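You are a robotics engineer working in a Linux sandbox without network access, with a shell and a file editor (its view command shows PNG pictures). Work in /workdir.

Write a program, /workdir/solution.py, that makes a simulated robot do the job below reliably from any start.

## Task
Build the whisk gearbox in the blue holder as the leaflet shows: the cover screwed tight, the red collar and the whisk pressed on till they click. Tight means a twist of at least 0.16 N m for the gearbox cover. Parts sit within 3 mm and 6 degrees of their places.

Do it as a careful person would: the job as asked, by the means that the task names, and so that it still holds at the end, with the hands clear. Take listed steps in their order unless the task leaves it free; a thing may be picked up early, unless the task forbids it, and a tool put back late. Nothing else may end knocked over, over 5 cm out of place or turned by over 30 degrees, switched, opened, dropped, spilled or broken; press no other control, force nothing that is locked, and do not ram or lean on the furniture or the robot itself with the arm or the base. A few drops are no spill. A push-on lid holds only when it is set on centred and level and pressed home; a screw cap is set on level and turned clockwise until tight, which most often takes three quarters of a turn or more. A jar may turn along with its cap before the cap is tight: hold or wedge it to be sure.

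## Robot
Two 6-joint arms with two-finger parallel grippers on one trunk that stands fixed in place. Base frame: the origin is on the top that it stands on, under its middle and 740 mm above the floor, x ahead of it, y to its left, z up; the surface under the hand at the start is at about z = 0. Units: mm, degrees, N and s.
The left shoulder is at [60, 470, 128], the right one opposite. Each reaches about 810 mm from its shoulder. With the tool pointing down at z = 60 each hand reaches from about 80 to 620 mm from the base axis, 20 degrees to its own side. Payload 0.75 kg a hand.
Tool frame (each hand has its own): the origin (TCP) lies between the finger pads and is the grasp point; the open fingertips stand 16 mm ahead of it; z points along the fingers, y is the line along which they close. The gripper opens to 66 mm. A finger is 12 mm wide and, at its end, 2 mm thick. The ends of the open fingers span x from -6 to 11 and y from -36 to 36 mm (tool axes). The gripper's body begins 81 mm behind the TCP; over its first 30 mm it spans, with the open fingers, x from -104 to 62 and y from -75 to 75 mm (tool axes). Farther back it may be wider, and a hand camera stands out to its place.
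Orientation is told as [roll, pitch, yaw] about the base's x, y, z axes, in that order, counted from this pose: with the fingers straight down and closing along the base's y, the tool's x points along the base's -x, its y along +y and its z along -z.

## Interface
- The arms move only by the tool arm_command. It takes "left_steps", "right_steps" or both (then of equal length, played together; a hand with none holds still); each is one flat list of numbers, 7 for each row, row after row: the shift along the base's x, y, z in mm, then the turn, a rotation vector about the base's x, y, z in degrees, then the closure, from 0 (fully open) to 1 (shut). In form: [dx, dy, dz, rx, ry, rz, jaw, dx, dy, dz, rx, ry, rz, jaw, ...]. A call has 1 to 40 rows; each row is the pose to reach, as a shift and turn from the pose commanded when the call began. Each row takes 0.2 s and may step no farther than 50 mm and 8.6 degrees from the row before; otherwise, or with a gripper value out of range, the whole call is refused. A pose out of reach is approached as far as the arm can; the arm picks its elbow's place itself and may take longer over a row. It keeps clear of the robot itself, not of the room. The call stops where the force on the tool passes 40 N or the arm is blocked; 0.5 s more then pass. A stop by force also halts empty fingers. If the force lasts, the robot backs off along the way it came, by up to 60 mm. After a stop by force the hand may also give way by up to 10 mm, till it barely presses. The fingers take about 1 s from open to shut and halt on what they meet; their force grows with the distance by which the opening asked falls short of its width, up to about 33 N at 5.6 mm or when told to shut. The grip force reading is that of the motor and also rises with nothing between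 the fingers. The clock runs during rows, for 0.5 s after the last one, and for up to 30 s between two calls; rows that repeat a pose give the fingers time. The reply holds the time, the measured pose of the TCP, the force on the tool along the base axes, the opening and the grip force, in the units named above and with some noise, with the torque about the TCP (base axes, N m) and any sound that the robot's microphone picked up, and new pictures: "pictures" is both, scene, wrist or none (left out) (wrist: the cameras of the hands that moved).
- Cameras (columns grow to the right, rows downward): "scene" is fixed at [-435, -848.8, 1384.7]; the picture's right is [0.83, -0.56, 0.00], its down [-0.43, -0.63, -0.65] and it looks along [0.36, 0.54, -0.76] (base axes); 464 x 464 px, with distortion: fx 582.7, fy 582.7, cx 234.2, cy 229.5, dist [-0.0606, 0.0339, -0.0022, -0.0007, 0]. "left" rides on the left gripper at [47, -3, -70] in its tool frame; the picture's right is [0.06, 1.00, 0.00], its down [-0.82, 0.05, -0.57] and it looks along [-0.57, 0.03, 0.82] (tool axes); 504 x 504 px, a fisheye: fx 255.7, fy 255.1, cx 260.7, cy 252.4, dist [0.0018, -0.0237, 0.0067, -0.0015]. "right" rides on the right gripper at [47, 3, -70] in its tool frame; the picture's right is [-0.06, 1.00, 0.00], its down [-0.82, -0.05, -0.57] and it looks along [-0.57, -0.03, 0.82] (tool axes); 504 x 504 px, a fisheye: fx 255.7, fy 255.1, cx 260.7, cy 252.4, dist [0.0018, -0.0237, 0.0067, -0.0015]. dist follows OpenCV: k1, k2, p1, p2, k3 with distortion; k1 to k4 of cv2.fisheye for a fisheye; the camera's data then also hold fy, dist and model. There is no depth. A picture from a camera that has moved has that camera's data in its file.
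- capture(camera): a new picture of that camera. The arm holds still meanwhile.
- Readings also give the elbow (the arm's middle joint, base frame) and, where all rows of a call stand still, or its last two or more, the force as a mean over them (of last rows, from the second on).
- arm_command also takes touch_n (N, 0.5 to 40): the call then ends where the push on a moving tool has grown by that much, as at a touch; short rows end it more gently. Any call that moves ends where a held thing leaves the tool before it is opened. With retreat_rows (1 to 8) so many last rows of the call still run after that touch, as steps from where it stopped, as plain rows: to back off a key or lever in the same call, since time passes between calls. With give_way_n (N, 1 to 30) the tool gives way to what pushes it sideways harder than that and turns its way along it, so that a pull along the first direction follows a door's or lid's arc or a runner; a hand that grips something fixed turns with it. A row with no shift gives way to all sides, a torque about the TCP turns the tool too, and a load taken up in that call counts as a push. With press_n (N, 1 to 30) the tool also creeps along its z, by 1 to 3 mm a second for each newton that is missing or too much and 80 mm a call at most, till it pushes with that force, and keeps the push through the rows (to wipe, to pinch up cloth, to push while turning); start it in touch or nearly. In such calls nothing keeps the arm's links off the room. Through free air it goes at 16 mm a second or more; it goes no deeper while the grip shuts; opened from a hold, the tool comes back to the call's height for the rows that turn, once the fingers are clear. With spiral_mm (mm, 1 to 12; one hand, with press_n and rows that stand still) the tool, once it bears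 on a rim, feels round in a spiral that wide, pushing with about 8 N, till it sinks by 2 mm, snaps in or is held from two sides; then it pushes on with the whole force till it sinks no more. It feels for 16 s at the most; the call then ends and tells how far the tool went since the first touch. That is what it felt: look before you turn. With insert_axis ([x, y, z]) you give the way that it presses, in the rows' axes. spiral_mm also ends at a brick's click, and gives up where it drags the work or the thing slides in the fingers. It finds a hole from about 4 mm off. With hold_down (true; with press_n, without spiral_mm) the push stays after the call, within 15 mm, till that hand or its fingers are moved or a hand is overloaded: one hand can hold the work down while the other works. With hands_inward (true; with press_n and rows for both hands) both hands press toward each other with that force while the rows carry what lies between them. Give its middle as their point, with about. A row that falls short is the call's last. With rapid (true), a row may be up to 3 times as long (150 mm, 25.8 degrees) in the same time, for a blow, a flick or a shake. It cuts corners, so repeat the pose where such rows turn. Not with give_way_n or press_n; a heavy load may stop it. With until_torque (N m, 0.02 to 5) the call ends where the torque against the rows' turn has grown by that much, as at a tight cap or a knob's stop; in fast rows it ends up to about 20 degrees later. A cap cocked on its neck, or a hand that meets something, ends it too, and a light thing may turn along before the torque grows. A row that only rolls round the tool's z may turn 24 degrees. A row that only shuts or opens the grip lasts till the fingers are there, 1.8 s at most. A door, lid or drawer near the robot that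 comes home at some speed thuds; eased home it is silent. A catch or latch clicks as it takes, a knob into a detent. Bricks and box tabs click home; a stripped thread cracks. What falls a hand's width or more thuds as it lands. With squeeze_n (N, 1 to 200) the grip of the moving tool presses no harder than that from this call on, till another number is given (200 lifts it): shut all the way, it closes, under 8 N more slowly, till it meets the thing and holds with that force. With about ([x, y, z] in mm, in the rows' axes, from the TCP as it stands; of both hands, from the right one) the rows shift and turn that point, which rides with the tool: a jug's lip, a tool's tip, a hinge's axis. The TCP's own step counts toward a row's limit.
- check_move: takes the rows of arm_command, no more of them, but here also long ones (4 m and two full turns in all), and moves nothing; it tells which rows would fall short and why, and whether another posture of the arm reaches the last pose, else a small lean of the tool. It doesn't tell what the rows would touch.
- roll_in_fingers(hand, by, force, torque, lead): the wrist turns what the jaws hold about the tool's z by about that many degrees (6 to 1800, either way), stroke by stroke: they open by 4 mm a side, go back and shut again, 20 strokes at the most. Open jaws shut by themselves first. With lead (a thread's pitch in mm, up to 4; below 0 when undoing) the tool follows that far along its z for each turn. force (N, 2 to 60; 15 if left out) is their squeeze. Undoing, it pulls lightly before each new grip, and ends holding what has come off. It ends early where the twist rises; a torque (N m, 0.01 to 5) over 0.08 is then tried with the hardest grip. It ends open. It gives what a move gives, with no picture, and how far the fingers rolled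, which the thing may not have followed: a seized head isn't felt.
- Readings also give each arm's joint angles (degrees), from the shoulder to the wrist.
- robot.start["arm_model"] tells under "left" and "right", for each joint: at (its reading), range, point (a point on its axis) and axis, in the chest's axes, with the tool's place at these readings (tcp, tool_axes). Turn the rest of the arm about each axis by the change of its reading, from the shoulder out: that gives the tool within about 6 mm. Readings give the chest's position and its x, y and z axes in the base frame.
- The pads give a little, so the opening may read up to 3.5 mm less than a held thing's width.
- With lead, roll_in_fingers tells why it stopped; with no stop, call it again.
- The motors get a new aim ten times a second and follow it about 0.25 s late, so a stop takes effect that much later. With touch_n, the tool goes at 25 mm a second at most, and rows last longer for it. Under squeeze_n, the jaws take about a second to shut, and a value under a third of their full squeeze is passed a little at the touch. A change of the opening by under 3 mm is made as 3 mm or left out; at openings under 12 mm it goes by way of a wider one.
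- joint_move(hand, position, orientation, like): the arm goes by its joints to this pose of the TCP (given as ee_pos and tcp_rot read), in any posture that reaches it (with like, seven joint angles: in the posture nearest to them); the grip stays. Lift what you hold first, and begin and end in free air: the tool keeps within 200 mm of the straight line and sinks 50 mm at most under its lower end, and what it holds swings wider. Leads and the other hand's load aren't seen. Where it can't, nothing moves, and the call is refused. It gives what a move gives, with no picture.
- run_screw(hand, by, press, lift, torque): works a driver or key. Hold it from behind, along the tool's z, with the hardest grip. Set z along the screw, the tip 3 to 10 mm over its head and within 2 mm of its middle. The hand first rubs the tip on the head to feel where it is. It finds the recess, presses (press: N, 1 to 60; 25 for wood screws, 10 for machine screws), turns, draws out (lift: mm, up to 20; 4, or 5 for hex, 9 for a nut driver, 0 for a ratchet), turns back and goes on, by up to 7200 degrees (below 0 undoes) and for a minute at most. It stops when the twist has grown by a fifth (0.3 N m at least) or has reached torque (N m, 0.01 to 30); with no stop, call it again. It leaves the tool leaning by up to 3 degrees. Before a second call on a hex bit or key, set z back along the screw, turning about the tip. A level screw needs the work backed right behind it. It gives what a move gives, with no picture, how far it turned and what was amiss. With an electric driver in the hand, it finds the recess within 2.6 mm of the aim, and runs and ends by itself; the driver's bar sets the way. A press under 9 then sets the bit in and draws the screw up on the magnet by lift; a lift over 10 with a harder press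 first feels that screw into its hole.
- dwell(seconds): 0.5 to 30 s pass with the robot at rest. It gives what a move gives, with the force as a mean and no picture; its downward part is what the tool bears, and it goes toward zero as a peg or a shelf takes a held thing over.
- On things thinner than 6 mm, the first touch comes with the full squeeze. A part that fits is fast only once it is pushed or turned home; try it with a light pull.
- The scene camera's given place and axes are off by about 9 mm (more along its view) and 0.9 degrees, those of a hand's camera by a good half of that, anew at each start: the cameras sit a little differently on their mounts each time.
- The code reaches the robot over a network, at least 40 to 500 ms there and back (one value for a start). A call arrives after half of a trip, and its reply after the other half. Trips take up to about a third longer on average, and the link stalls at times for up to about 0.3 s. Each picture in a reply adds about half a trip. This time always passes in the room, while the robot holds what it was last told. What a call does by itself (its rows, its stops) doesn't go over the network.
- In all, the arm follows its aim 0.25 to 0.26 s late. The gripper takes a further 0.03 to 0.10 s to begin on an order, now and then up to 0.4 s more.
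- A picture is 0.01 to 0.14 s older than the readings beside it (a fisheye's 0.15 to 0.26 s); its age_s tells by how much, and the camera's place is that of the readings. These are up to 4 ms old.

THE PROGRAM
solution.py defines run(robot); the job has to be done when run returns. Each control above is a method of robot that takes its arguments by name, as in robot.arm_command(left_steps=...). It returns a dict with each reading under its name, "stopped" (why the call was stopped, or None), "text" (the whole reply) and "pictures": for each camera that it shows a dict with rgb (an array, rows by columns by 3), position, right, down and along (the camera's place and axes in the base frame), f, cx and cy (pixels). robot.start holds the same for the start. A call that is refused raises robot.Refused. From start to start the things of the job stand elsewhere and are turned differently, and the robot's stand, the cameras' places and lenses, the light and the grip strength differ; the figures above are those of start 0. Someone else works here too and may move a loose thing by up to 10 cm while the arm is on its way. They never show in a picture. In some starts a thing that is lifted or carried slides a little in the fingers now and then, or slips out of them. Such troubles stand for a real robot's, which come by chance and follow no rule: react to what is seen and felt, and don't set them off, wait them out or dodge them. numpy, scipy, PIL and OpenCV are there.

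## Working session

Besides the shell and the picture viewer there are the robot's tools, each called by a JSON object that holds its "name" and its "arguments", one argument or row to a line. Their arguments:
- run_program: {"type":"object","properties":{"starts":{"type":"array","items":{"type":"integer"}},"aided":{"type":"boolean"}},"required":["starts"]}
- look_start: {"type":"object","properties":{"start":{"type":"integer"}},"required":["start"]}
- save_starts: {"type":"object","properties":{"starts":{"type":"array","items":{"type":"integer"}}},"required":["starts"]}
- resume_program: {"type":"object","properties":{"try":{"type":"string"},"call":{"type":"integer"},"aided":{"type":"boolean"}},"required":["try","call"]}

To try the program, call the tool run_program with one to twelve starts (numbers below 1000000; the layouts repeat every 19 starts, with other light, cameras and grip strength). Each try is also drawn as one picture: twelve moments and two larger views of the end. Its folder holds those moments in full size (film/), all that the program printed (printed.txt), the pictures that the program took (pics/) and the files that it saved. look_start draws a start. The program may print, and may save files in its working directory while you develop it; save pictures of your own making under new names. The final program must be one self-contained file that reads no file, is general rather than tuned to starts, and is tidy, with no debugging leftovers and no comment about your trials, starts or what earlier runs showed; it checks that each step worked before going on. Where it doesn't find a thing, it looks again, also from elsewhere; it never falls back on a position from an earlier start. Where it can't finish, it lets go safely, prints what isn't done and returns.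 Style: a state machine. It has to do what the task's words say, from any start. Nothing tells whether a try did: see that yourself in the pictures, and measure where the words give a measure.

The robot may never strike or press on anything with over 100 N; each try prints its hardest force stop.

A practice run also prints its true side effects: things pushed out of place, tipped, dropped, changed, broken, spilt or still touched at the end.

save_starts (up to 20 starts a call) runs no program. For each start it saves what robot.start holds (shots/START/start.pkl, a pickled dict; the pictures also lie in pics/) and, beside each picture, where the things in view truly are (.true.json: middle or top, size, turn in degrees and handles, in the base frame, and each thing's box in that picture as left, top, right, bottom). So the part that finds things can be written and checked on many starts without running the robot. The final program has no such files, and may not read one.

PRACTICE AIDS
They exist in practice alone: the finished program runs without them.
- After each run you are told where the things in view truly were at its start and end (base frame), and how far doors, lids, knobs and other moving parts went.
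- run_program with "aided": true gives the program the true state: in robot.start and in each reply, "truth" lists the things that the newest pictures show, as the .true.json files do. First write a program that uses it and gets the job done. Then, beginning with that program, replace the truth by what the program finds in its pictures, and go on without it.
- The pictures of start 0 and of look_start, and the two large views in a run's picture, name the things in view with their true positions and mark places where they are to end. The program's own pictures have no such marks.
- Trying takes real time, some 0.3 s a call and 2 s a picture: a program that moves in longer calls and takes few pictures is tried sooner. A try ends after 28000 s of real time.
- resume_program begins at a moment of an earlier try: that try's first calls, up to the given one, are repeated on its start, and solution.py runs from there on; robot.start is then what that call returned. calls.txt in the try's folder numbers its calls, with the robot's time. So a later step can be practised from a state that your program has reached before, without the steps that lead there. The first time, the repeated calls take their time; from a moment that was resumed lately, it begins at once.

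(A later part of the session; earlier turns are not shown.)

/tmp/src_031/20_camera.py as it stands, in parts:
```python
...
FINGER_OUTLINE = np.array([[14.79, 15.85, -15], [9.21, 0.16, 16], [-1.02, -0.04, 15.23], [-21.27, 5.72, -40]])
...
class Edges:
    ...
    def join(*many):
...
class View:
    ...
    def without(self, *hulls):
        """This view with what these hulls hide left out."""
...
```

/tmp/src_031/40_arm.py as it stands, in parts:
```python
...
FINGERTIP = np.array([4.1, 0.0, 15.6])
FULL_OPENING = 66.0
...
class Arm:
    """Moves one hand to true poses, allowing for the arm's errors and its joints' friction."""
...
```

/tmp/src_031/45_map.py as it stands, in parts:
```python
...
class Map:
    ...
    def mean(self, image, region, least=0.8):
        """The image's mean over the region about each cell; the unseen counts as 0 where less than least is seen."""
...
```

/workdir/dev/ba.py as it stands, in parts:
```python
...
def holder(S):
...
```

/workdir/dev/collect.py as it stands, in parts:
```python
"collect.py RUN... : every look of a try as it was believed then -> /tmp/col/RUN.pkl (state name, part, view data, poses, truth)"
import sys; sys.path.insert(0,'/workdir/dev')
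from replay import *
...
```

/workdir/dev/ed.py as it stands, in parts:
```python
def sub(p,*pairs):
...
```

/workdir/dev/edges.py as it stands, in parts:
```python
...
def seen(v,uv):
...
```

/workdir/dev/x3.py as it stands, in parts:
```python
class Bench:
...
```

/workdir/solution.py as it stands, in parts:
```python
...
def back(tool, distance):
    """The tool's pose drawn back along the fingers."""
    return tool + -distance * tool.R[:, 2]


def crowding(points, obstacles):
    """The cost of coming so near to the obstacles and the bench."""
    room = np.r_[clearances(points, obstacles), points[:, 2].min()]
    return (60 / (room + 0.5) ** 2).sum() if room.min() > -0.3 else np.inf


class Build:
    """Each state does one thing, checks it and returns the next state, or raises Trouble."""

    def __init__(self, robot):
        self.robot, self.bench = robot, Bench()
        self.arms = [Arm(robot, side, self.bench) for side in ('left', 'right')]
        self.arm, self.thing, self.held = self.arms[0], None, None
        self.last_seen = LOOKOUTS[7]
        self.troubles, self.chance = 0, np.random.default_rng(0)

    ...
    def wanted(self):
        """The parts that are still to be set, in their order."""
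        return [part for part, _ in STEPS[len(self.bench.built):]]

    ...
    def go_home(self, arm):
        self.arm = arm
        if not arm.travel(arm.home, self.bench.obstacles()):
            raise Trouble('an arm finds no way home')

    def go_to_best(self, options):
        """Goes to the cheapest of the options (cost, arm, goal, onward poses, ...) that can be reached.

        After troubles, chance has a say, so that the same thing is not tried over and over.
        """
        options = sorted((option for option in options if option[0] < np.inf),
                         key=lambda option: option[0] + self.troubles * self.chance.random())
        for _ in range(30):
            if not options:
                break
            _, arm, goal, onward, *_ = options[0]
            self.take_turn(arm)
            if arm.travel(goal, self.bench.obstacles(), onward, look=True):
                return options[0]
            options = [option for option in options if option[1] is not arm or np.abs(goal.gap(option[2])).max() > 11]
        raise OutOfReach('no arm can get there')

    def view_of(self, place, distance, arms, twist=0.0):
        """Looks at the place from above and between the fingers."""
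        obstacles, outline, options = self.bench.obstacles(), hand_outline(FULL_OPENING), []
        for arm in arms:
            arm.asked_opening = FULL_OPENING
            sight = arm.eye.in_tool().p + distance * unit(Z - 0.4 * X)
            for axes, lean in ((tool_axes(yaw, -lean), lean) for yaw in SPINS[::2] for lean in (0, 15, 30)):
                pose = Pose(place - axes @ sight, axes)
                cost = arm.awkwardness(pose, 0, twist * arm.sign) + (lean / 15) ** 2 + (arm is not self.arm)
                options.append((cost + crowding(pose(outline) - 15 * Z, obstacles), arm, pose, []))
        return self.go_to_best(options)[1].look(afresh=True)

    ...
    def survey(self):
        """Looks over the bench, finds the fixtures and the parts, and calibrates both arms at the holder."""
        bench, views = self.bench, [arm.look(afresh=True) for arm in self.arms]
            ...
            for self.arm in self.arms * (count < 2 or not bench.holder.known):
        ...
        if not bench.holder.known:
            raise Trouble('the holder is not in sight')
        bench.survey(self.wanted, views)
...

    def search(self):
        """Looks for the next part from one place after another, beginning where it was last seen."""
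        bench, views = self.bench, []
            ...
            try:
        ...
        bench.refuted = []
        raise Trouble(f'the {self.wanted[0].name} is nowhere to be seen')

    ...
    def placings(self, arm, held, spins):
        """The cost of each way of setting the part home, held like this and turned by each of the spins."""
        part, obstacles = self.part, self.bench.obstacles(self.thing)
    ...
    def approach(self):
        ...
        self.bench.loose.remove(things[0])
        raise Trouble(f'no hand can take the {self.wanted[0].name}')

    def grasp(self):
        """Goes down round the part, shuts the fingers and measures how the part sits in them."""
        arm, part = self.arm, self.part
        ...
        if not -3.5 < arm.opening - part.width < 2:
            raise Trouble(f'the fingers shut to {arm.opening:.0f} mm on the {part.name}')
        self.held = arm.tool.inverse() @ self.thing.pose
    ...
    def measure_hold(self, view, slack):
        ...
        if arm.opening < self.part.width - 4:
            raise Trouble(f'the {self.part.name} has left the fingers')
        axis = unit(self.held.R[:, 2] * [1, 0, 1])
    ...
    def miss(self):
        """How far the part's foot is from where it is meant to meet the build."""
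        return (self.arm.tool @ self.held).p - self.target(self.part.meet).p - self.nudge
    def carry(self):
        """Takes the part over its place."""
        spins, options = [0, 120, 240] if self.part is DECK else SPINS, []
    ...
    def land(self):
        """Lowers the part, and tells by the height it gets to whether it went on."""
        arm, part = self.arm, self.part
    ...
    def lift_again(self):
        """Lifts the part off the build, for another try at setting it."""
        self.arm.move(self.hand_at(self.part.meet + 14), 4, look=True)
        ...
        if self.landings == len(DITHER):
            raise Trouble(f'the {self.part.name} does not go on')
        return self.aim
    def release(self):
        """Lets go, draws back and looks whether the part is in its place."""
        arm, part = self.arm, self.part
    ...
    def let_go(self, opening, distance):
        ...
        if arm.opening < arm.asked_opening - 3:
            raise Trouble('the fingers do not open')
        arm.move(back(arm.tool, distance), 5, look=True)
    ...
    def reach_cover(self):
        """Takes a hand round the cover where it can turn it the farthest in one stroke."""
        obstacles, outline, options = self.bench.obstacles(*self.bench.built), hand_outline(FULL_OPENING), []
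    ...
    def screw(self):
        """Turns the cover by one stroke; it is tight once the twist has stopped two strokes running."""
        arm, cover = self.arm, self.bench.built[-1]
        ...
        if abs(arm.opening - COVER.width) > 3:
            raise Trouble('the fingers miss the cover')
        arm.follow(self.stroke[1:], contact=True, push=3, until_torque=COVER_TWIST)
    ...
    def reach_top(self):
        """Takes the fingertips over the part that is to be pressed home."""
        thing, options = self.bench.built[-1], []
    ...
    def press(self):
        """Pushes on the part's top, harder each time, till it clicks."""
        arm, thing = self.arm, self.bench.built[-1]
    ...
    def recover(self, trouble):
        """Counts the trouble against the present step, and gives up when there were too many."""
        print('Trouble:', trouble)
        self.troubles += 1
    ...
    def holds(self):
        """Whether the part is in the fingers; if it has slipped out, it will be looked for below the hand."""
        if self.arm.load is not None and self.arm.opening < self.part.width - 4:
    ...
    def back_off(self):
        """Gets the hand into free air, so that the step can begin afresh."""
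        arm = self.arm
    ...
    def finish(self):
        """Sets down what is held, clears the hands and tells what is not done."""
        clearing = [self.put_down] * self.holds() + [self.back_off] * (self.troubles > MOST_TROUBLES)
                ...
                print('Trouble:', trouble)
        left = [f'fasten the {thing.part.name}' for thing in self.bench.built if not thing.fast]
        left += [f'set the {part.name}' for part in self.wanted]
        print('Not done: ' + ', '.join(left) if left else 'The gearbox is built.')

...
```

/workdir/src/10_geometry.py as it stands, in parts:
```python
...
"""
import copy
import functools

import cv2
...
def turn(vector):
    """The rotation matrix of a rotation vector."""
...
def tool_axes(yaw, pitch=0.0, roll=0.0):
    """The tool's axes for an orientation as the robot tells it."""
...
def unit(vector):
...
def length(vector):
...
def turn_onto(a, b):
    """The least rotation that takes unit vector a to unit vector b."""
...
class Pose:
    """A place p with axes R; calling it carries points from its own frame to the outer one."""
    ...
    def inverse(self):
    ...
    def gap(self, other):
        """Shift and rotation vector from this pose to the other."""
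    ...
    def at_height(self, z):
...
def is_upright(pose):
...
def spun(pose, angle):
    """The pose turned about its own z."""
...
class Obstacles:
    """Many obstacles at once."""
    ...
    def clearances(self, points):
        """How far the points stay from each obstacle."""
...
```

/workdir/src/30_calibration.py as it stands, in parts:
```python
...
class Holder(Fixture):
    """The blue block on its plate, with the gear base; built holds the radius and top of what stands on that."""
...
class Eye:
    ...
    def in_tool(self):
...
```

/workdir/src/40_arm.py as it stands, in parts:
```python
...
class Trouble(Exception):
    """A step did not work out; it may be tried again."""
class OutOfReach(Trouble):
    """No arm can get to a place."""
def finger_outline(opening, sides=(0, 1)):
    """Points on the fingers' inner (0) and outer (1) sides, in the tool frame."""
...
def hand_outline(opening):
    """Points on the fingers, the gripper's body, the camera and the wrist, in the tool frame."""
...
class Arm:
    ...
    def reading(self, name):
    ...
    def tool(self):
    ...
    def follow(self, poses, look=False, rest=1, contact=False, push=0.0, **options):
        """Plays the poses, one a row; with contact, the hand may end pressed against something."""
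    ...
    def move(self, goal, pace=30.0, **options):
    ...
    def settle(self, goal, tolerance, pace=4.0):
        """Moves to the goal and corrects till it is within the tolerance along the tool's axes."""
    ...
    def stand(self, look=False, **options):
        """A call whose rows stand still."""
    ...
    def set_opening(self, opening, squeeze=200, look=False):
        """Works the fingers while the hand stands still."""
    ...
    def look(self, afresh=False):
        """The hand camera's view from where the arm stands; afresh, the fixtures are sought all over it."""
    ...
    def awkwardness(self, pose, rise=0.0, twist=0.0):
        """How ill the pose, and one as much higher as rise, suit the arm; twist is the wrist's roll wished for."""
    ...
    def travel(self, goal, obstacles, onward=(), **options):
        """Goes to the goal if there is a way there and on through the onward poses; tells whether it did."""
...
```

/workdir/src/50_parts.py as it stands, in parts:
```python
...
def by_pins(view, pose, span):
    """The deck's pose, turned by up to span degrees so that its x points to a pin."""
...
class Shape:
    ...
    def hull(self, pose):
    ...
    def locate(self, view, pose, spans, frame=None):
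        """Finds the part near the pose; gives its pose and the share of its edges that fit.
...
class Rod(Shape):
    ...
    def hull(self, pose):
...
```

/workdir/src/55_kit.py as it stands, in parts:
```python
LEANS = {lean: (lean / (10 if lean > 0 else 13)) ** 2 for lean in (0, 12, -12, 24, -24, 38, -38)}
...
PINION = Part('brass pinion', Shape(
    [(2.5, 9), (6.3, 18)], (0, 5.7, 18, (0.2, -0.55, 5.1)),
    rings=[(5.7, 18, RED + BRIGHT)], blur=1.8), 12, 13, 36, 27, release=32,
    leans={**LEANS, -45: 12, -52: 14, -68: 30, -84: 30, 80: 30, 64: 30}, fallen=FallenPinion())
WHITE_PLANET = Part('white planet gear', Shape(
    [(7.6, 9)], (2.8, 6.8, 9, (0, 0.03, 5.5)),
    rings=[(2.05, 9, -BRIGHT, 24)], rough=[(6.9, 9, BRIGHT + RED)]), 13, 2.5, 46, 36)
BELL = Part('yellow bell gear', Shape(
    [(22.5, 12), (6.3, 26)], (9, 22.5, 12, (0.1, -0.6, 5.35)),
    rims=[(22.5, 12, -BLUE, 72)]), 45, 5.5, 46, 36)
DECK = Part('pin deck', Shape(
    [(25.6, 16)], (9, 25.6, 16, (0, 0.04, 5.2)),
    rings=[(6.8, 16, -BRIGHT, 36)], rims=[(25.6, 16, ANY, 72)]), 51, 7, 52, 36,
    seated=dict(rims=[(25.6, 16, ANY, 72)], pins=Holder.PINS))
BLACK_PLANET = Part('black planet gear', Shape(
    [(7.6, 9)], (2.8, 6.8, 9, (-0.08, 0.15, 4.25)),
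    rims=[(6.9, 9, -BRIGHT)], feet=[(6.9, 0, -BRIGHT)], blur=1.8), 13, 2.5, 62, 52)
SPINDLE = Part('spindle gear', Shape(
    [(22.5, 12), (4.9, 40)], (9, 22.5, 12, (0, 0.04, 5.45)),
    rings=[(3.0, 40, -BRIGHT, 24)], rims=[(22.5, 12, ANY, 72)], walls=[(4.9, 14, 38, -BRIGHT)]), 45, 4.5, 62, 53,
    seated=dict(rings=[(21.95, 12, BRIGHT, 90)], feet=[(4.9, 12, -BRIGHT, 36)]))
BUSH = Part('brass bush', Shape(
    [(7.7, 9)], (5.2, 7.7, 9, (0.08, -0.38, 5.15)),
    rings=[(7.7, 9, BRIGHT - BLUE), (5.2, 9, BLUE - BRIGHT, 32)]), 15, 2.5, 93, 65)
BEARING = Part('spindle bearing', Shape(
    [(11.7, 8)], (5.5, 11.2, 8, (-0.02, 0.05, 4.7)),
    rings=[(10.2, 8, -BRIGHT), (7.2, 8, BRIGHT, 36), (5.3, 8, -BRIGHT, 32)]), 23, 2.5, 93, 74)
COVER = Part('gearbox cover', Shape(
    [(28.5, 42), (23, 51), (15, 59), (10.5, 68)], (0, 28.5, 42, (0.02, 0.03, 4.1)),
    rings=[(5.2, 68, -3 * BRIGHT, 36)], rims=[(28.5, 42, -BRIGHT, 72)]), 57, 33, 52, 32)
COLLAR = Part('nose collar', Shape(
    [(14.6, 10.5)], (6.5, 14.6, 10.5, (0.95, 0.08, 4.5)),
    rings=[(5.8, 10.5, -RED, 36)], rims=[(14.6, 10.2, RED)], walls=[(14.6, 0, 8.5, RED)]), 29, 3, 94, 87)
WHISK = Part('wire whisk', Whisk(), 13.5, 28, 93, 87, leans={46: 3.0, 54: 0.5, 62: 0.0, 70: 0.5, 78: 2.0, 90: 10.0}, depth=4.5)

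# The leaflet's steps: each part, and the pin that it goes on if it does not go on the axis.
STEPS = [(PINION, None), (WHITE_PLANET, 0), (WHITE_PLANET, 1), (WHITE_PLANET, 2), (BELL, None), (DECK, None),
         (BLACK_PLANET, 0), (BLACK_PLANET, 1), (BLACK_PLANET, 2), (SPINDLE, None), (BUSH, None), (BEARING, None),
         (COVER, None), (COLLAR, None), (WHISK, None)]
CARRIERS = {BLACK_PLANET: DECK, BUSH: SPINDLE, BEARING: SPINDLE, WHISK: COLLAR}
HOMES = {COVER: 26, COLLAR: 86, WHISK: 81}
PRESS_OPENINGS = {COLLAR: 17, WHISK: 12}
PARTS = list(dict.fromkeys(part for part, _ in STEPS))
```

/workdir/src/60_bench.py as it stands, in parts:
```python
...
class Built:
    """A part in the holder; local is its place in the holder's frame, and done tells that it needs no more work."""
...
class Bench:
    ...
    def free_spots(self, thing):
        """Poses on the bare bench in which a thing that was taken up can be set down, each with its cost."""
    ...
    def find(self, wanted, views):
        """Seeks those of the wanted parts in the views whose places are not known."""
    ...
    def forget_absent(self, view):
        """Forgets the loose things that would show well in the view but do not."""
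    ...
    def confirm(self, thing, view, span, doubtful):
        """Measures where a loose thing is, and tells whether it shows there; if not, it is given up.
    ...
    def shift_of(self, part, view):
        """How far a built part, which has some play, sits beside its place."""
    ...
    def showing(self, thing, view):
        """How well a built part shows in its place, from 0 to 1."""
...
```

```bash
cd /workdir; cat > src/70_build.py <<'E'
# ---------------------------------------------------------------- the state machine

SPINS = np.arange(-180, 180, 15)
DITHER = (0, -1, 1, -2, 2)
LOOKOUTS = [np.array([x, y, 0.0]) for x in (40, 220, 400) for y in range(-360, 361, 180)]
GRASP_MARGINS = {18: 0.0, 11: 1.5, 6: 8.0}
RELOCATION = 60.0
MOST_TROUBLES = 8
COVER_SQUEEZE, COVER_TWIST = 20, 0.3

# A pose that an arm may go to with its fingers so far open, the poses that it must reach from there, and what it is for.
Option = collections.namedtuple('Option', 'cost arm opening goal onward plan', defaults=((), None))


def back(tool, distance):
    """The tool's pose drawn back along the fingers."""
    return tool + -distance * tool.R[:, 2]


def crowding(points, obstacles):
    """The cost of coming so near to the obstacles and the bench."""
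    room = np.r_[obstacles.clearances(points), points[:, 2].min()]
    return (60 / (room + 0.5) ** 2).sum() if room.min() > -0.3 else np.inf


class Build:
    """Each state does one thing, checks it and returns the next state, or raises Trouble."""

    def __init__(self, robot):
        self.robot, self.bench = robot, Bench()
        self.arms = [Arm(robot, side, self.bench) for side in ('left', 'right')]
        self.arm, self.thing = self.arms[0], None
        self.held, self.direct = None, True
        self.spin, self.nudge, self.landings = 0.0, np.zeros(3), 0
        self.stroke, self.turned, self.stalls = [], 0, 0
        self.pressing = None
        self.last_seen = LOOKOUTS[7]
        self.troubles, self.chance = 0, np.random.default_rng(0)

    def run(self):
        state = self.survey
        while state:
            try:
                state = state()
            except (Trouble, self.robot.Refused) as trouble:
                state = self.recover(trouble)

    @property
    def wanted(self):
        """The parts that are still to be set, in their order."""
        return [part for part, _ in STEPS[len(self.bench.built):]]

    @property
    def part(self):
        return self.thing.part

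    def target(self, height):
        """The pose of the next part at this height over its place."""
        return self.bench.holder.pose @ Pose(STEPS[len(self.bench.built)][1] + height * Z)

    def next_step(self):
        built = self.bench.built
        if built and not built[-1].done:
            return self.reach_cover if built[-1].part is COVER else self.reach_top
        return self.approach if self.wanted else self.finish

    def complete(self):
        """Books the last part as done."""
        thing = self.bench.built[-1]
        thing.done, thing.local = True, thing.local.at_height(HOMES.get(thing.part, thing.part.seat))
        self.troubles = 0
        return self.next_step

    # -------------------------------------------------------- getting about

    def go_home(self, arm):
        self.arm = arm
        if not arm.travel(arm.home, self.bench.obstacles()):
            raise Trouble('an arm finds no way home')

    def go_to_best(self, options):
        """Goes to the cheapest option that can be reached, with the other arm out of the way.

        After troubles, chance has a say, so that the same thing is not tried over and over.
        """
        options = sorted((option for option in options if option.cost < np.inf),
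                         key=lambda option: option.cost + self.troubles * self.chance.random())
        for _ in range(30):
            if not options:
                break
            best = options[0]
            for other in self.arms:
                if other is not best.arm and length(other.tool.p - other.home.p) > 60:
                    self.go_home(other)
            self.arm, best.arm.asked_opening = best.arm, min(best.opening, FULL_OPENING)
            if self.arm.travel(best.goal, self.bench.obstacles(), best.onward, look=True):
                return best
            options = [option for option in options if option.arm is not best.arm or np.abs(best.goal.gap(option.goal)).max() > 11]
        raise OutOfReach('no arm can get there')

    def view_of(self, place, distance, arms, twist=0.0):
        """Looks at the place from above and between the fingers."""
        obstacles, outline, options = self.bench.obstacles(), hand_outline(FULL_OPENING), []
        for arm in arms:
            sight = arm.eye.in_tool().p + distance * unit(Z - 0.4 * X)
            for axes, lean in ((tool_axes(yaw, -lean), lean) for yaw in SPINS[::2] for lean in (0, 15, 30)):
                pose = Pose(place - axes @ sight, axes)
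                cost = arm.awkwardness(pose, 0, twist * arm.sign) + (lean / 15) ** 2 + (arm is not self.arm)
                options.append(Option(cost + crowding(pose(outline) - 15 * Z, obstacles), arm, FULL_OPENING, pose))
        return self.go_to_best(options).arm.look(afresh=True)

    # -------------------------------------------------------- finding

    def survey(self):
        """Looks over the bench, finds the fixtures and the parts, and calibrates both arms at the holder."""
        bench, views = self.bench, [arm.look(afresh=True) for arm in self.arms]
        for count, (x, y, pitch) in enumerate(((330, 220, 0), (200, 220, 20), (400, 130, 0), (260, 320, 10))):
            for self.arm in self.arms * (count < 2 or not bench.holder.known):
                if self.arm.travel(Pose([x, y * self.arm.sign, 230], tool_axes(0, pitch)), Obstacles(bench.robot), look=True):
                    views.append(self.arm.look(afresh=True))
        if not bench.holder.known:
            raise Trouble('the holder is not in sight')
        bench.survey(self.wanted, views)
        for arm in self.arms:
            for distance, twist in ((250, -30), (165, 40)):
                views.append(self.view_of(bench.holder.pose([0, 0, 30]), distance, [arm], twist))
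        bench.survey(self.wanted, views)
        bench.surveyed = True
        return self.approach

    def search(self):
        """Looks for the next part from one place after another, beginning where it was last seen."""
        bench, views = self.bench, []
        for place in [self.last_seen * (1 - Z)] + sorted(LOOKOUTS, key=lambda place: length(place - self.last_seen)):
            try:
                views.append(self.view_of(place, 250, self.arms))
            except OutOfReach:
                continue
            bench.forget_absent(views[-1])
            bench.find(self.wanted, views[-3:])
            if any(thing.part is self.wanted[0] for thing in bench.loose):
                return self.approach
        bench.refuted = []
        raise Trouble(f'the {self.wanted[0].name} is nowhere to be seen')

    # -------------------------------------------------------- taking

    def placings(self, arm, held, spins):
        """The cost of each way of setting the part home, held like this and turned by each of the spins."""
        part, obstacles = self.part, self.bench.obstacles(self.thing)
        outline, rise = hand_outline(part.width + 8), part.meet + 18 - part.release
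        poses = [spun(self.target(part.release), spin) @ held.inverse() for spin in spins]
        return np.array([arm.awkwardness(pose, rise) + crowding(pose(outline), obstacles) for pose in poses])

    def grasps(self):
        """The ways to take the thing; their plans are its pose in the hand, and whether it can be set home like that."""
        part, obstacles, options = self.part, self.bench.obstacles(self.thing), []
        between = np.vstack([finger_outline(opening, [0]) for opening in (0, part.width / 2, part.width)])
        outlines = {margin: np.vstack([hand_outline(part.width + margin), between]) for margin in GRASP_MARGINS}
        for arm, (lean, lean_cost) in itertools.product(self.arms, part.leans.items()):
            held, placings = part.held(lean), np.full(len(SPINS), np.inf)
            if part is self.wanted[0] and lean_cost < RELOCATION / 2:
                placings = self.placings(arm, held, SPINS)
            for index, spin in enumerate(SPINS):
                grasp = spun(self.thing.pose, spin) @ held.inverse()
                if abs(grasp.R[2, 1]) > 0.2:
                    continue
                cost, margin = min((crowding(grasp(outlines[key]), obstacles) + extra, key) for key, extra in GRASP_MARGINS.items())
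                if cost < np.inf:
                    placing = (placings[index % 8::8] if part is DECK else placings).min()
                    cost += arm.awkwardness(grasp, 50) + lean_cost + min(placing, RELOCATION)
                    hover = back(grasp, 45 if part is WHISK else max(28, part.shape.height - part.grip + 12))
                    options.append(Option(cost, arm, part.width + margin, hover, [grasp], (spun(held, -spin), placing < RELOCATION)))
        return options

    def still_there(self, span):
        """Looks at the thing; gives the state to go on with if it is gone or has fallen over."""
        upright, self.last_seen = is_upright(self.thing.pose), self.thing.pose.p
        if not self.bench.confirm(self.thing, self.arm.look(), span, self.troubles > 0):
            return self.back_off
        return self.back_off if is_upright(self.thing.pose) != upright else None

    def approach(self):
        """Takes a hand over the next part, or over the whisk if that is in the way, and looks whether it is still there."""
        loose = sorted(self.bench.loose, key=lambda thing: length(thing.pose.p - self.bench.holder.pose.p))
        things = [thing for thing in loose if thing.part is self.wanted[0]]
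        if not things:
            return self.search
        in_the_way = [thing for thing in loose if thing.part is WHISK and thing not in things
                      and Obstacles(thing.shape.obstacles(thing.pose)).clearances(things[0].pose.p).min() < 40]
        for self.thing in things + in_the_way:
            try:
                self.held, self.direct = self.go_to_best(self.grasps()).plan
            except OutOfReach:
                continue
            return self.still_there(12) or self.close_in
        self.last_seen = things[0].pose.p
        self.bench.loose.remove(things[0])
        raise Trouble(f'no hand can take the {self.wanted[0].name}')

    def close_in(self):
        """Brings the fingertips close to the part, and looks once more."""
        hand = self.thing.pose @ self.held.inverse()
        self.arm.move(back(hand, 12), 5, look=True)
        otherwise = self.still_there(4)
        if is_upright(self.thing.pose):
            self.held = Pose(self.held.p, hand.R.T @ self.thing.pose.R)
        return otherwise or self.grasp

    def grasp(self):
        """Goes down round the part, shuts the fingers and measures how the part sits in them."""
        arm, part = self.arm, self.part
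        self.bench.loose.remove(self.thing)
        arm.settle(self.thing.pose @ self.held.inverse(), (1.5, min(2.5, (arm.opening - part.width) / 4), 1.2))
        arm.set_opening(0, look=True)
        if not -3.5 < arm.opening - part.width < 2:
            raise Trouble(f'the fingers shut to {arm.opening:.0f} mm on the {part.name}')
        self.held = arm.tool.inverse() @ self.thing.pose
        arm.load = part.shape.hull(self.held)
        self.measure_hold(arm.look(), 0.1)
        return self.carry if self.direct else self.put_down

    def measure_hold(self, view, slack):
        """Measures where the part sits in the hand; slack is how far it may have slid along its axis."""
        arm, shape = self.arm, self.part.shape
        if arm.opening < self.part.width - 4:
            raise Trouble(f'the {self.part.name} has left the fingers')
        axis = unit(self.held.R[:, 2] * [1, 0, 1])
        axes, spans = np.array([np.cross(Y, axis), Y, axis]).T, (4, 0.2, slack)
        held = Pose(self.held.p * [1, 0, 1], turn_onto(self.held.R[:, 2], axis) @ self.held.R if self.part is DECK else axes)
        if self.part is WHISK:
            axes, spans = axes @ turn(-90 * Y), (6, 0.2, 0.05, 0.01, 0.1, 1)
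        pose = shape.locate(view, arm.tool @ held, spans, arm.tool @ Pose(FINGERTIP - self.part.depth * Z, axes))[0]
        self.held = arm.tool.inverse() @ (by_pins(view, pose, 15) if self.part is DECK else pose)
        arm.load = shape.hull(self.held)

    def put_down(self):
        """Sets the held part down on a free spot, from where it can be taken anew."""
        arm, thing, obstacles = self.arm, self.thing, self.bench.obstacles()
        outline, options = hand_outline(self.part.width + 14), []
        for (cost, pose), spin in itertools.product(self.bench.free_spots(thing), (0, 180)):
            hand = spun(pose, spin) @ self.held.inverse()
            cost += crowding(hand(outline) + Z, obstacles)
            if cost < np.inf:
                options.append(Option(cost + arm.awkwardness(hand, 50), arm, 0, hand + 20 * Z, [hand], spun(pose, spin)))
        thing.pose = self.go_to_best(options).plan
        arm.look()
        arm.move(thing.pose @ self.held.inverse() + -Z, 2, contact=True)
        self.bench.loose.append(thing)
        self.let_go(self.part.width + 14, 35)
        if not self.direct and self.part is self.wanted[0]:
            self.direct = True
            raise Trouble(f'the {self.part.name} had to be set down and taken anew')
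        return self.next_step

    # -------------------------------------------------------- setting

    def hand_at(self, height):
        return spun(self.target(height) + self.nudge, self.spin + 4 * DITHER[self.landings]) @ self.held.inverse()

    def miss(self):
        """How far the part's foot is from where it is meant to meet the build."""
        return (self.arm.tool @ self.held).p - self.target(self.part.meet).p - self.nudge

    def carry(self):
        """Takes the part over its place."""
        spins, options = [0, 120, 240] if self.part is DECK else SPINS, []
        self.landings, self.nudge, self.bench.clicked = 0, np.zeros(3), False
        for self.spin, cost in zip(spins, self.placings(self.arm, self.held, spins)):
            options.append(Option(cost, self.arm, 0, self.hand_at(self.part.meet + 18), [self.hand_at(self.part.release)], self.spin))
        self.spin = self.go_to_best(options).plan
        return self.aim

    def aim(self):
        """Comes down in ever shorter steps, correcting at each; after a miss it aims a little nearer or farther."""
        arm, part, before = self.arm, self.part, self.held.p
        view = arm.look()
        self.measure_hold(view, 0.3)
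        if self.landings and part is not WHISK and length(self.held.p - before) > 1.3:
            raise Trouble(f'the {part.name} has tilted in the fingers')
        line_of_sight = unit((self.target(0).p - view.pose.p) * (1 - Z))
        self.nudge = line_of_sight * DITHER[self.landings] * (1.2 if part is WHISK else 0.7)
        if part in CARRIERS:
            self.nudge += self.bench.shift_of(CARRIERS[part], view.without(view.tool(arm.load)))
        for count in range(10):
            aside, above = length(self.miss()[:2]), self.miss()[2]
            if above < 5.5 and aside < 0.7 + 0.05 * count:
                return self.land
            above = max(0.45 * above, min(3.5, above - 0.6)) if above > 2 else 7
            arm.move(self.hand_at(part.meet + above), 3, look=count == 0)
            if count == 0:
                self.measure_hold(arm.look(), 0.3)
            if self.miss()[2] > above + 4:
                break
        return self.lift_again

    def land(self):
        """Lowers the part, and tells by the height it gets to whether it went on."""
        arm, part = self.arm, self.part
        lowest = part.release - (3 if part.release == part.seat else 0.5)
        for height in dict.fromkeys([max(lowest, part.meet - 10), lowest]):
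            arm.move(self.hand_at(height), 2, look=True, contact=True)
            arm.look()
            allowed = max(height + 3, part.release) + (4.5 if part in PRESS_OPENINGS else 2.5)
            if self.miss()[2] > min(-1.5 if part is WHISK else -2.5, allowed - part.meet) or length(self.miss()[:2]) > 3:
                return self.lift_again
        return self.push_in if part is WHISK else self.release

    def push_in(self):
        """Pushes the whisk's shank down to its catch, so that it stands by itself."""
        for push in (6, 11):
            self.arm.follow([self.hand_at(WHISK.seat - 3)] * 6, look=True, contact=True, push=push)
            self.measure_hold(self.arm.look(), 0.3)
            if self.bench.clicked or self.miss()[2] < WHISK.seat + 0.7 - WHISK.meet:
                return self.release
        return self.lift_again

    def lift_again(self):
        """Lifts the part off the build, for another try at setting it."""
        self.arm.move(self.hand_at(self.part.meet + 14), 4, look=True)
        if self.landings + 1 == len(DITHER):
            raise Trouble(f'the {self.part.name} does not go on')
        self.landings += 1
        return self.aim

    def release(self):
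        """Lets go, draws back and looks whether the part is in its place."""
        bench, part = self.bench, self.part
        bench.built.append(Built(part, bench.holder, bench.holder.pose.inverse() @ self.target(part.seat)))
        bench.built[-1].done = part not in HOMES
        self.let_go(part.width + (5 if part is PINION else 9), 45 if part is WHISK else max(30, part.shape.height - part.grip + 15))
        if part is not WHISK and bench.showing(bench.built[-1], self.arm.look()) < 0.2:
            self.give_up_last()
        return self.complete if bench.built[-1].done or (part in PRESS_OPENINGS and bench.clicked) else self.next_step

    def give_up_last(self):
        """The last part is not where it was set, and has to be found again."""
        thing = self.bench.built.pop()
        self.last_seen = thing.pose.p
        raise Trouble(f'the {thing.part.name} is not in its place')

    def let_go(self, opening, distance):
        arm = self.arm
        arm.move(arm.tool)
        arm.set_opening(opening)
        arm.load = None
        if arm.opening < arm.asked_opening - 3:
            raise Trouble('the fingers do not open')
        arm.move(back(arm.tool, distance), 5, look=True)

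    # -------------------------------------------------------- fastening

    def reach_cover(self):
        """Takes a hand round the cover where it can turn it the farthest in one stroke."""
        obstacles, outline, options = self.bench.obstacles(*self.bench.built), hand_outline(FULL_OPENING), []
        axis = Pose(self.bench.holder.pose.p).at_height(COVER.seat - 3)
        for arm, (lean, lean_cost) in itertools.product(self.arms, COVER.leans.items()):
            poses = 2 * [spun(axis, spin) @ COVER.held(lean).inverse() for spin in range(360, 0, -5)]
            costs = np.tile([arm.awkwardness(pose, 50) + crowding(pose(outline), obstacles) for pose in poses[:72]], 2)
            for most in (39, 20):
                cost, first, count = min((costs[first:first + count].mean() + 200 / count, first, count)
                                         for first in range(72) for count in range(8, most, 3))
                options.append(Option(cost + lean_cost, arm, FULL_OPENING, back(poses[first], 50), poses[first:first + count]))
        self.stroke, self.stalls = self.go_to_best(options).onward, 0
        self.arm.look()
        self.arm.move(self.stroke[0], 5)
        return self.screw

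    def screw(self):
        """Turns the cover by one stroke; it is tight once the twist has stopped two strokes running."""
        arm = self.arm
        arm.settle(self.stroke[0], (1.5, 1.5, 2.5))
        arm.set_opening(0, COVER_SQUEEZE)
        if abs(arm.opening - COVER.width) > 3:
            raise Trouble('the fingers miss the cover')
        arm.follow(self.stroke[1:], contact=True, push=3, until_torque=COVER_TWIST)
        reached = np.argmin([length(pose.gap(arm.tool)[3:]) for pose in self.stroke])
        self.turned += 5 * reached
        self.stalls = (self.stalls * (reached < 4) + 1) * bool(arm.reply['stopped'])
        if self.turned > 2500 or (self.stalls == 2 and self.turned < 270):
            raise Trouble('the cover does not run down its thread')
        if self.stalls == 2:
            self.let_go(FULL_OPENING, 50)
            return self.complete
        arm.set_opening(FULL_OPENING)
        arm.follow(self.stroke[reached::-1])
        return self.screw

    def reach_top(self):
        """Takes the fingertips over the part that is to be pressed home."""
        thing, options = self.bench.built[-1], []
        opening, top = PRESS_OPENINGS[thing.part], thing.pose + thing.shape.height * Z
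        obstacles, outline = self.bench.obstacles(*self.bench.built), hand_outline(opening)
        for arm, (lean, lean_cost), spin in itertools.product(self.arms, PRESS_LEANS.items(), SPINS):
            tip = FINGERTIP if lean == 0 else FINGER_OUTLINE[1 if lean > 0 else 2] * [1, 0, 1]
            pose = spun(top, spin) @ Pose(tip, tool_axes(0, -lean).T).inverse()
            cost = arm.awkwardness(pose, 20) + crowding(pose(outline), obstacles) + lean_cost + (arm is not self.arm)
            options.append(Option(cost, arm, opening, pose + 14 * Z, [pose]))
        self.pressing = self.go_to_best(options).onward[0]
        self.arm.look()
        return self.press

    def press(self):
        """Pushes on the part's top, harder each time, till it clicks."""
        arm, bench = self.arm, self.bench
        arm.settle(self.pressing + 5 * Z, (1, 1, 2))
        for push in range(12, 50, 6):
            arm.follow([self.pressing + -2 * Z] * 9, rest=2, contact=True, push=push)
            missed = self.pressing.p[2] - arm.tool.p[2] > 10
            if bench.clicked or missed or arm.reading('force')[2] > 33:
                break
        arm.move(self.pressing + 20 * Z, 5)
        if bench.clicked:
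            return self.complete
        if missed:
            self.give_up_last()
        raise Trouble(f'the {bench.built[-1].part.name} does not click')

    # -------------------------------------------------------- troubles, and the end

    def recover(self, trouble):
        """Counts the trouble against the present step, and gives up when there were too many."""
        print('Trouble:', trouble)
        self.troubles += 1
        return self.back_off if self.troubles <= MOST_TROUBLES else self.finish

    def holds(self):
        """Whether the part is in the fingers; if it has slipped out, it will be looked for below the hand."""
        if self.arm.load is not None and self.arm.opening < self.part.width - 4:
            self.arm.load, self.last_seen = None, self.arm.tool(FINGERTIP)
        return self.arm.load is not None

    def back_off(self):
        """Gets the hand into free air, so that the step can begin afresh."""
        arm = self.arm
        arm.stand()
        if self.holds():
            return self.put_down
        outline = arm.tool(hand_outline(arm.opening))
        if arm.opening > arm.asked_opening + 3:
            self.let_go(arm.opening + 9, 30)
        elif min(self.bench.obstacles().clearances(outline).min(), outline[:, 2].min() - 15) < 8:
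            arm.move(back(arm.tool, 25), 5)
        return self.next_step if self.bench.surveyed else self.survey

    def finish(self):
        """Sets down what is held, clears the hands and tells what is not done."""
        clearing = [self.put_down] * self.holds() + [self.back_off] * (self.troubles > MOST_TROUBLES)
        for action in clearing + [functools.partial(self.go_home, arm) for arm in self.arms]:
            try:
                action()
            except (Trouble, self.robot.Refused) as trouble:
                print('Trouble:', trouble)
        left = [f'fasten the {thing.part.name}' for thing in self.bench.built if not thing.done]
        left += [f'set the {part.name}' for part in self.wanted]
        print('Not done: ' + ', '.join(left) if left else 'The gearbox is built.')


def run(robot):
    Build(robot).run()
E
python - <<'E'
import sys; sys.path.insert(0,'/workdir/dev')
from ed import sub
sub('src/10_geometry.py',("import copy\nimport functools\n","import collections\nimport copy\nimport functools\nimport itertools\n"))
sub('src/55_kit.py',('''# The leaflet's steps: each part, and the pin that it goes on if it does not go on the axis.
STEPS = [(PINION, None), (WHITE_PLANET, 0), (WHITE_PLANET, 1), (WHITE_PLANET, 2), (BELL, None), (DECK, None),
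         (BLACK_PLANET, 0), (BLACK_PLANET, 1), (BLACK_PLANET, 2), (SPINDLE, None), (BUSH, None), (BEARING, None),
         (COVER, None), (COLLAR, None), (WHISK, None)]
''','''# The leaflet's steps: each part, and its place in the holder's frame.
AXIS = np.zeros(3)
STEPS = [(PINION, AXIS), *((WHITE_PLANET, pin) for pin in Holder.PINS), (BELL, AXIS), (DECK, AXIS),
         *((BLACK_PLANET, pin) for pin in Holder.PINS), (SPINDLE, AXIS), (BUSH, AXIS), (BEARING, AXIS),
         (COVER, AXIS), (COLLAR, AXIS), (WHISK, AXIS)]
'''),("PRESS_OPENINGS = {COLLAR: 17, WHISK: 12}\n","PRESS_OPENINGS = {COLLAR: 17, WHISK: 12}\nPRESS_LEANS = {**LEANS, 50: 25.0, -50: 20.0}\n"))
E
cat dev/t_find.py; cat dev/t_lay.py; cat dev/x3.py; ls runs/014* runs/015* -d | tr '\n' ' '; ls /tmp/col /tmp/*.pkl 2>/dev/null
```

```text
from t_col import *
import time
S=pickle.load(open('/tmp/s2.pkl','rb')); R={}
for n,(V,b) in S.items():
    T=truth(n); t0=time.time(); b.find_leaflet(V); b.find([p for p,_ in STEPS],V)
    print(n,round(time.time()-t0),len(b.loose),*[f"{t.part.name[:3]}{t.score:.2f}"+('' if min(length(np.array(u['centre'][:2])-t.pose([0,0,69.5*(t.part is WHISK)])[:2]) for u in T[t.part.name])<14 else '!!') for t in b.loose if t.score<.75 or min(length(np.array(u['centre'][:2])-t.pose.p[:2]) for u in T[t.part.name])>14],'| whisk',sorted([(round(float(s),2),int(length(t.pose([0,0,69.5])[:2]-T['wire whisk'][0]['centre'][:2])),int(heading(t.pose.R[:,2]))) for s,t in b.last_found],reverse=True)[:4])
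from load import *
s=pickle.load(open('/workdir/shots/0/start.pkl','rb')); C=Chain(s,'left'); print(C.limits.tolist(), C.zero, C.points, C.axes)
print(s.keys())
for n in range(19):
    T={}
    for f in sorted(glob.glob(f'/workdir/shots/{n}/pics/*.true.json')):
        for t in json.load(open(f))['things']:
            if all(length(np.array(t['centre']) - u['centre']) > 5 for u in T.get(t['name'], [])): T.setdefault(t['name'], []).append(t)
    if n==0: print(list(T))
    g=lambda k:(*[int(x) for x in T[k][0]['centre']],int(T[k][0]['yaw']),T[k][0]['tilt']) if k in T else None
    print(n,*[ (k[:8],g(k)) for k in T if k not in('yellow bell gear','pin deck','spindle gear','brass bush','spindle bearing','white planet gear','black planet gear','gearbox cover','nose collar','blue gear tray')])
class Bench:
    def __init__(s): s.belief = Belief()
    def fixtures(s): return []
def run(robot):
    robot = Logged(robot); B = Bench()
    A = {s: Arm(robot, s, B) for s in ('left', 'right')}
    obs = [Obstacle(Pose([0, 0, 0]), 600, radius=55)]
    for s, a in A.items():
        note(s, a.tool.p, a.travel(Pose([330, 220 * a.sign, 230], tool_axes(0)), obs, look=True), a.tool.p)
    for s, a in A.items():
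        note(a.travel(Pose([200, 220 * a.sign, 230], tool_axes(0, 20)), obs, look=True), a.tool.p)
runs/014_start0 runs/014_start1 runs/014_start2 runs/014_start3 runs/014_start4 runs/014_start5 runs/014_start6 runs/014_start7 runs/014_start8 runs/014_start9 runs/015_start0 runs/015_start16 runs/015_start5 /tmp/s2.pkl
/tmp/survey.pkl

/tmp/col:
031_start1.pkl
031_start11.pkl
031_start17.pkl
031_start2.pkl
031_start3.pkl
031_start4.pkl
```

```bash
cd /workdir; ls runs | tr '\n' ' '; grep -l "s2.pkl\|survey.pkl" dev/*.py; cat dev/t_cal.py; cat dev/t_col.py | head -20; ls -la /tmp/*.pkl; python dev/t_lay.py | tail -19 | cut -c1-330
```

```text
002_start11 003_start4 004_start5 006_start5 007_start24 007_start5 008_start24 008_start5 009_start5 010_start5 011_start24 011_start5 012_start1 012_start5 013_start24 013_start5 014_start0 014_start1 014_start2 014_start3 014_start4 014_start5 014_start6 014_start7 014_start8 014_start9 015_start0 015_start16 015_start5 016_start1 016_start5 017_start0 017_start16 017_start5 018_start5 019_start17 020_start0 020_start16 020_start17 020_start5 021_start0 022_start0 023_start0 024_start0 025_start0 026_start0 027_start0 028_start0 029_start0 030_start4 031_start1 031_start11 031_start17 031_start2 031_start3 031_start4 dev/t_col.py
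dev/t_find.py
from load import *
import time
def replay008(run,verbose=False):
    L=pickle.load(open(f'/workdir/runs/{run}/log.pkl','rb')); st=L[0][1]
    B=Belief(); C={h:Chain(st,h) for h in ('left','right')}
    rd=lambda s,h:Pose(s[h+'_ee_pos'],tool_axes(*s[h+'_tcp_rot'][::-1]))
    E={h:Eye(B,C[h],st['pictures'][h],rd(st,h)) for h in C}
    H=Holder(B); bt=Tray(B,(116,110),BLUE); wt=Tray(B,(115,110),RED+BRIGHT)
    H.put((255,5),2); bt.put((172,250),-70); wt.put((222,-240),-107)
    for h in C: E[h].fit_fingers(st['pictures'][h],st[h+'_opening'],(25,20,15,10,6,4,3,2,2))
    V={}; n={'left':0,'right':0}
    for i,(t,o) in enumerate(L):
        if t.startswith('cap') and 'jaw' in t:
            h=list(o['pictures'])[0]
            if o['state'][h+'_opening']>10: E[h].fit_fingers(o['pictures'][h],o['state'][h+'_opening'],(4,3,2))
    for i,(t,o) in enumerate(L):
        if not t.startswith('cap') or 'jaw' in t: continue
        h=list(o['pictures'])[0]; s=o['state']; q=C[h].solve(rd(s,h),np.array(s[h+'_joint angles'])[Chain.JOINTS])
        pred=C[h].forward(q+E[h].bias(q)); t0=time.time()
        v=E[h].see(o['pictures'][h],q,s[h+'_opening'],[H,bt,wt],(30,30,20,20,12,8,5,3,2) if n[h]<2 else (12,8,5,3,2,2)); n[h]+=1
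        V[i]=v; v.tag=t[4:]
        if verbose: print(i,h[0],t[4:12],pred.gap(v.tool),list(v.matched.values()),round(time.time()-t0,2))
    return V,(H,bt,wt)
if __name__=='__main__':
    V,F=replay008('008_start5',True)
    ims=[]
    for i in (2,5,14,26,49,58,63,74):
        v=V[i]; im=draw(v,np.vstack([v.visible(f.edges(v.pose.p)).points for f in F])); im[v.clear==0]//=2; im[v.clear==0,0]+=60; ims.append(im[::-1,::-1])
    sheet(ims,'../v/a.png',4,scale=.75)
from t_map import *
def truth(n):
    T = {}
    for f in sorted(glob.glob(f'/workdir/shots/{n % 19}/pics/*.true.json')):
        for t in json.load(open(f))['things']:
            if all(length(np.array(t['centre']) - u['centre']) > 5 for u in T.get(t['name'], [])): T.setdefault(t['name'], []).append(t)
    return T
if __name__=='__main__':
  faces={PINION:[(2,18)],WHITE_PLANET:[(4.3,9)],BLACK_PLANET:[(4.3,9)],BELL:[(16,12)],DECK:[(19.5,16),(3,10)],SPINDLE:[(16,12),(0,26)],BUSH:[(6.4,9)],BEARING:[(8.7,8),(11,8)],COVER:[(20,46),(8,68)],COLLAR:[(10,10.5)]}
  D={};Q={};ims=[];S={}
  for n in range(10):
    V,b,A=views(n); T=truth(n); print(n,[(f.known,b.belief.mean[f.slot].round(0).tolist()) for f in [b.holder]+b.boxes])
    for v in V: v.eye.place(v)
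    S[n]=(V,b)
    for part,fs in faces.items():
        for t in T[part.name]:
            P=Pose([*t['centre'][:2],t['foot_top_z'][0]])
            for v in V:
                if length(v.pose.p-P.p)>400 or not v.is_clear(v.project(part.shape.hull(P))).all(): continue
                p,q=part.shape.locate(v,P,(13,13),.1); Q.setdefault(part.name,[]).append([q,length(p.p-P.p),part.shape.search(v,p,np.zeros((1,3)))[0]])
-rw-r--r-- 1 agent agent 381570404 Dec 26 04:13 /tmp/s2.pkl
-rw-r--r-- 1 agent agent 381556539 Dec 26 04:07 /tmp/survey.pkl
0 ('brass pi', (438, 190, 9, 21, 0)) ('wire whi', (388, -29, 23, -51, 94))
1 ('brass pi', (413, -211, 9, 154, 0)) ('wire whi', (291, -158, 15, -104, 81)) ('gear bas', (200, -40, 26, -90, 0))
2 ('brass pi', (162, -147, 9, -139, 0)) ('wire whi', (358, 39, 15, -91, 81)) ('white ge', (307, -256, 8, -85, 0))
3 ('brass pi', (322, -48, 9, -71, 0)) ('wire whi', (299, 115, 15, -125, 81))
4 ('brass pi', (225, -57, 9, 141, 0)) ('wire whi', (284, -37, 24, 18, 94)) ('leaflet', (520, -33, 133, -81, 0))
5 ('brass pi', (461, 98, 9, 29, 0)) ('wire whi', (347, -44, 24, 61, 95)) ('gear bas', (250, 10, 26, -90, 0))
6 ('brass pi', (377, 267, 9, 56, 0)) ('wire whi', (175, -121, 15, -132, 81)) ('whisk bl', (325, -40, 9, -90, 0))
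7 ('brass pi', (298, 62, 9, 93, 0)) ('wire whi', (126, 12, 15, 158, 81))
8 ('brass pi', (123, -81, 9, 138, 0)) ('wire whi', (21, -205, 15, -168, 81))
9 ('brass pi', (157, 64, 9, 10, 0)) ('wire whi', (401, 27, 23, -23, 93)) ('whisk bl', (348, 20, 9, -84, 0))
10 ('brass pi', (450, 160, 9, -124, 0)) ('wire whi', (405, 2, 24, -40, 93))
11 ('brass pi', (108, -7, 9, -52, 0)) ('wire whi', (331, -32, 77, -97, 0)) ('white ge', (303, -212, 8, -91, 0))
12 ('brass pi', (425, 264, 9, -111, 0)) ('wire whi', (359, 43, 23, 156, 93)) ('whisk bl', (398, 52, 9, -94, 0))
13 ('brass pi', (444, -14, 9, -167, 0)) ('wire whi', (425, -173, 15, 38, 81)) ('whisk bl', (375, 10, 9, -90, 0))
14 ('brass pi', (179, 13, 15, 147, 0)) ('wire whi', (341, -44, 23, 51, 92))
15 ('brass pi', (143, -38, 9, 72, 0)) ('wire whi', (346, -93, 26, 8, 97)) ('gear bas', (200, -40, 26, -90, 0))
16 ('brass pi', (361, 7, 9, -162, 0)) ('wire whi', (346, -132, 24, 138, 94)) ('whisk bl', (375, -90, 9, -90, 0))
17 ('brass pi', (-4, 233, 9, -126, 0)) ('wire whi', (317, 74, 15, -8, 81))
18 ('brass pi', (311, 58, 9, 28, 0)) ('wire whi', (211, -14, 15, -179, 81)) ('leaflet', (484, 25, 133, -103, 0))
```

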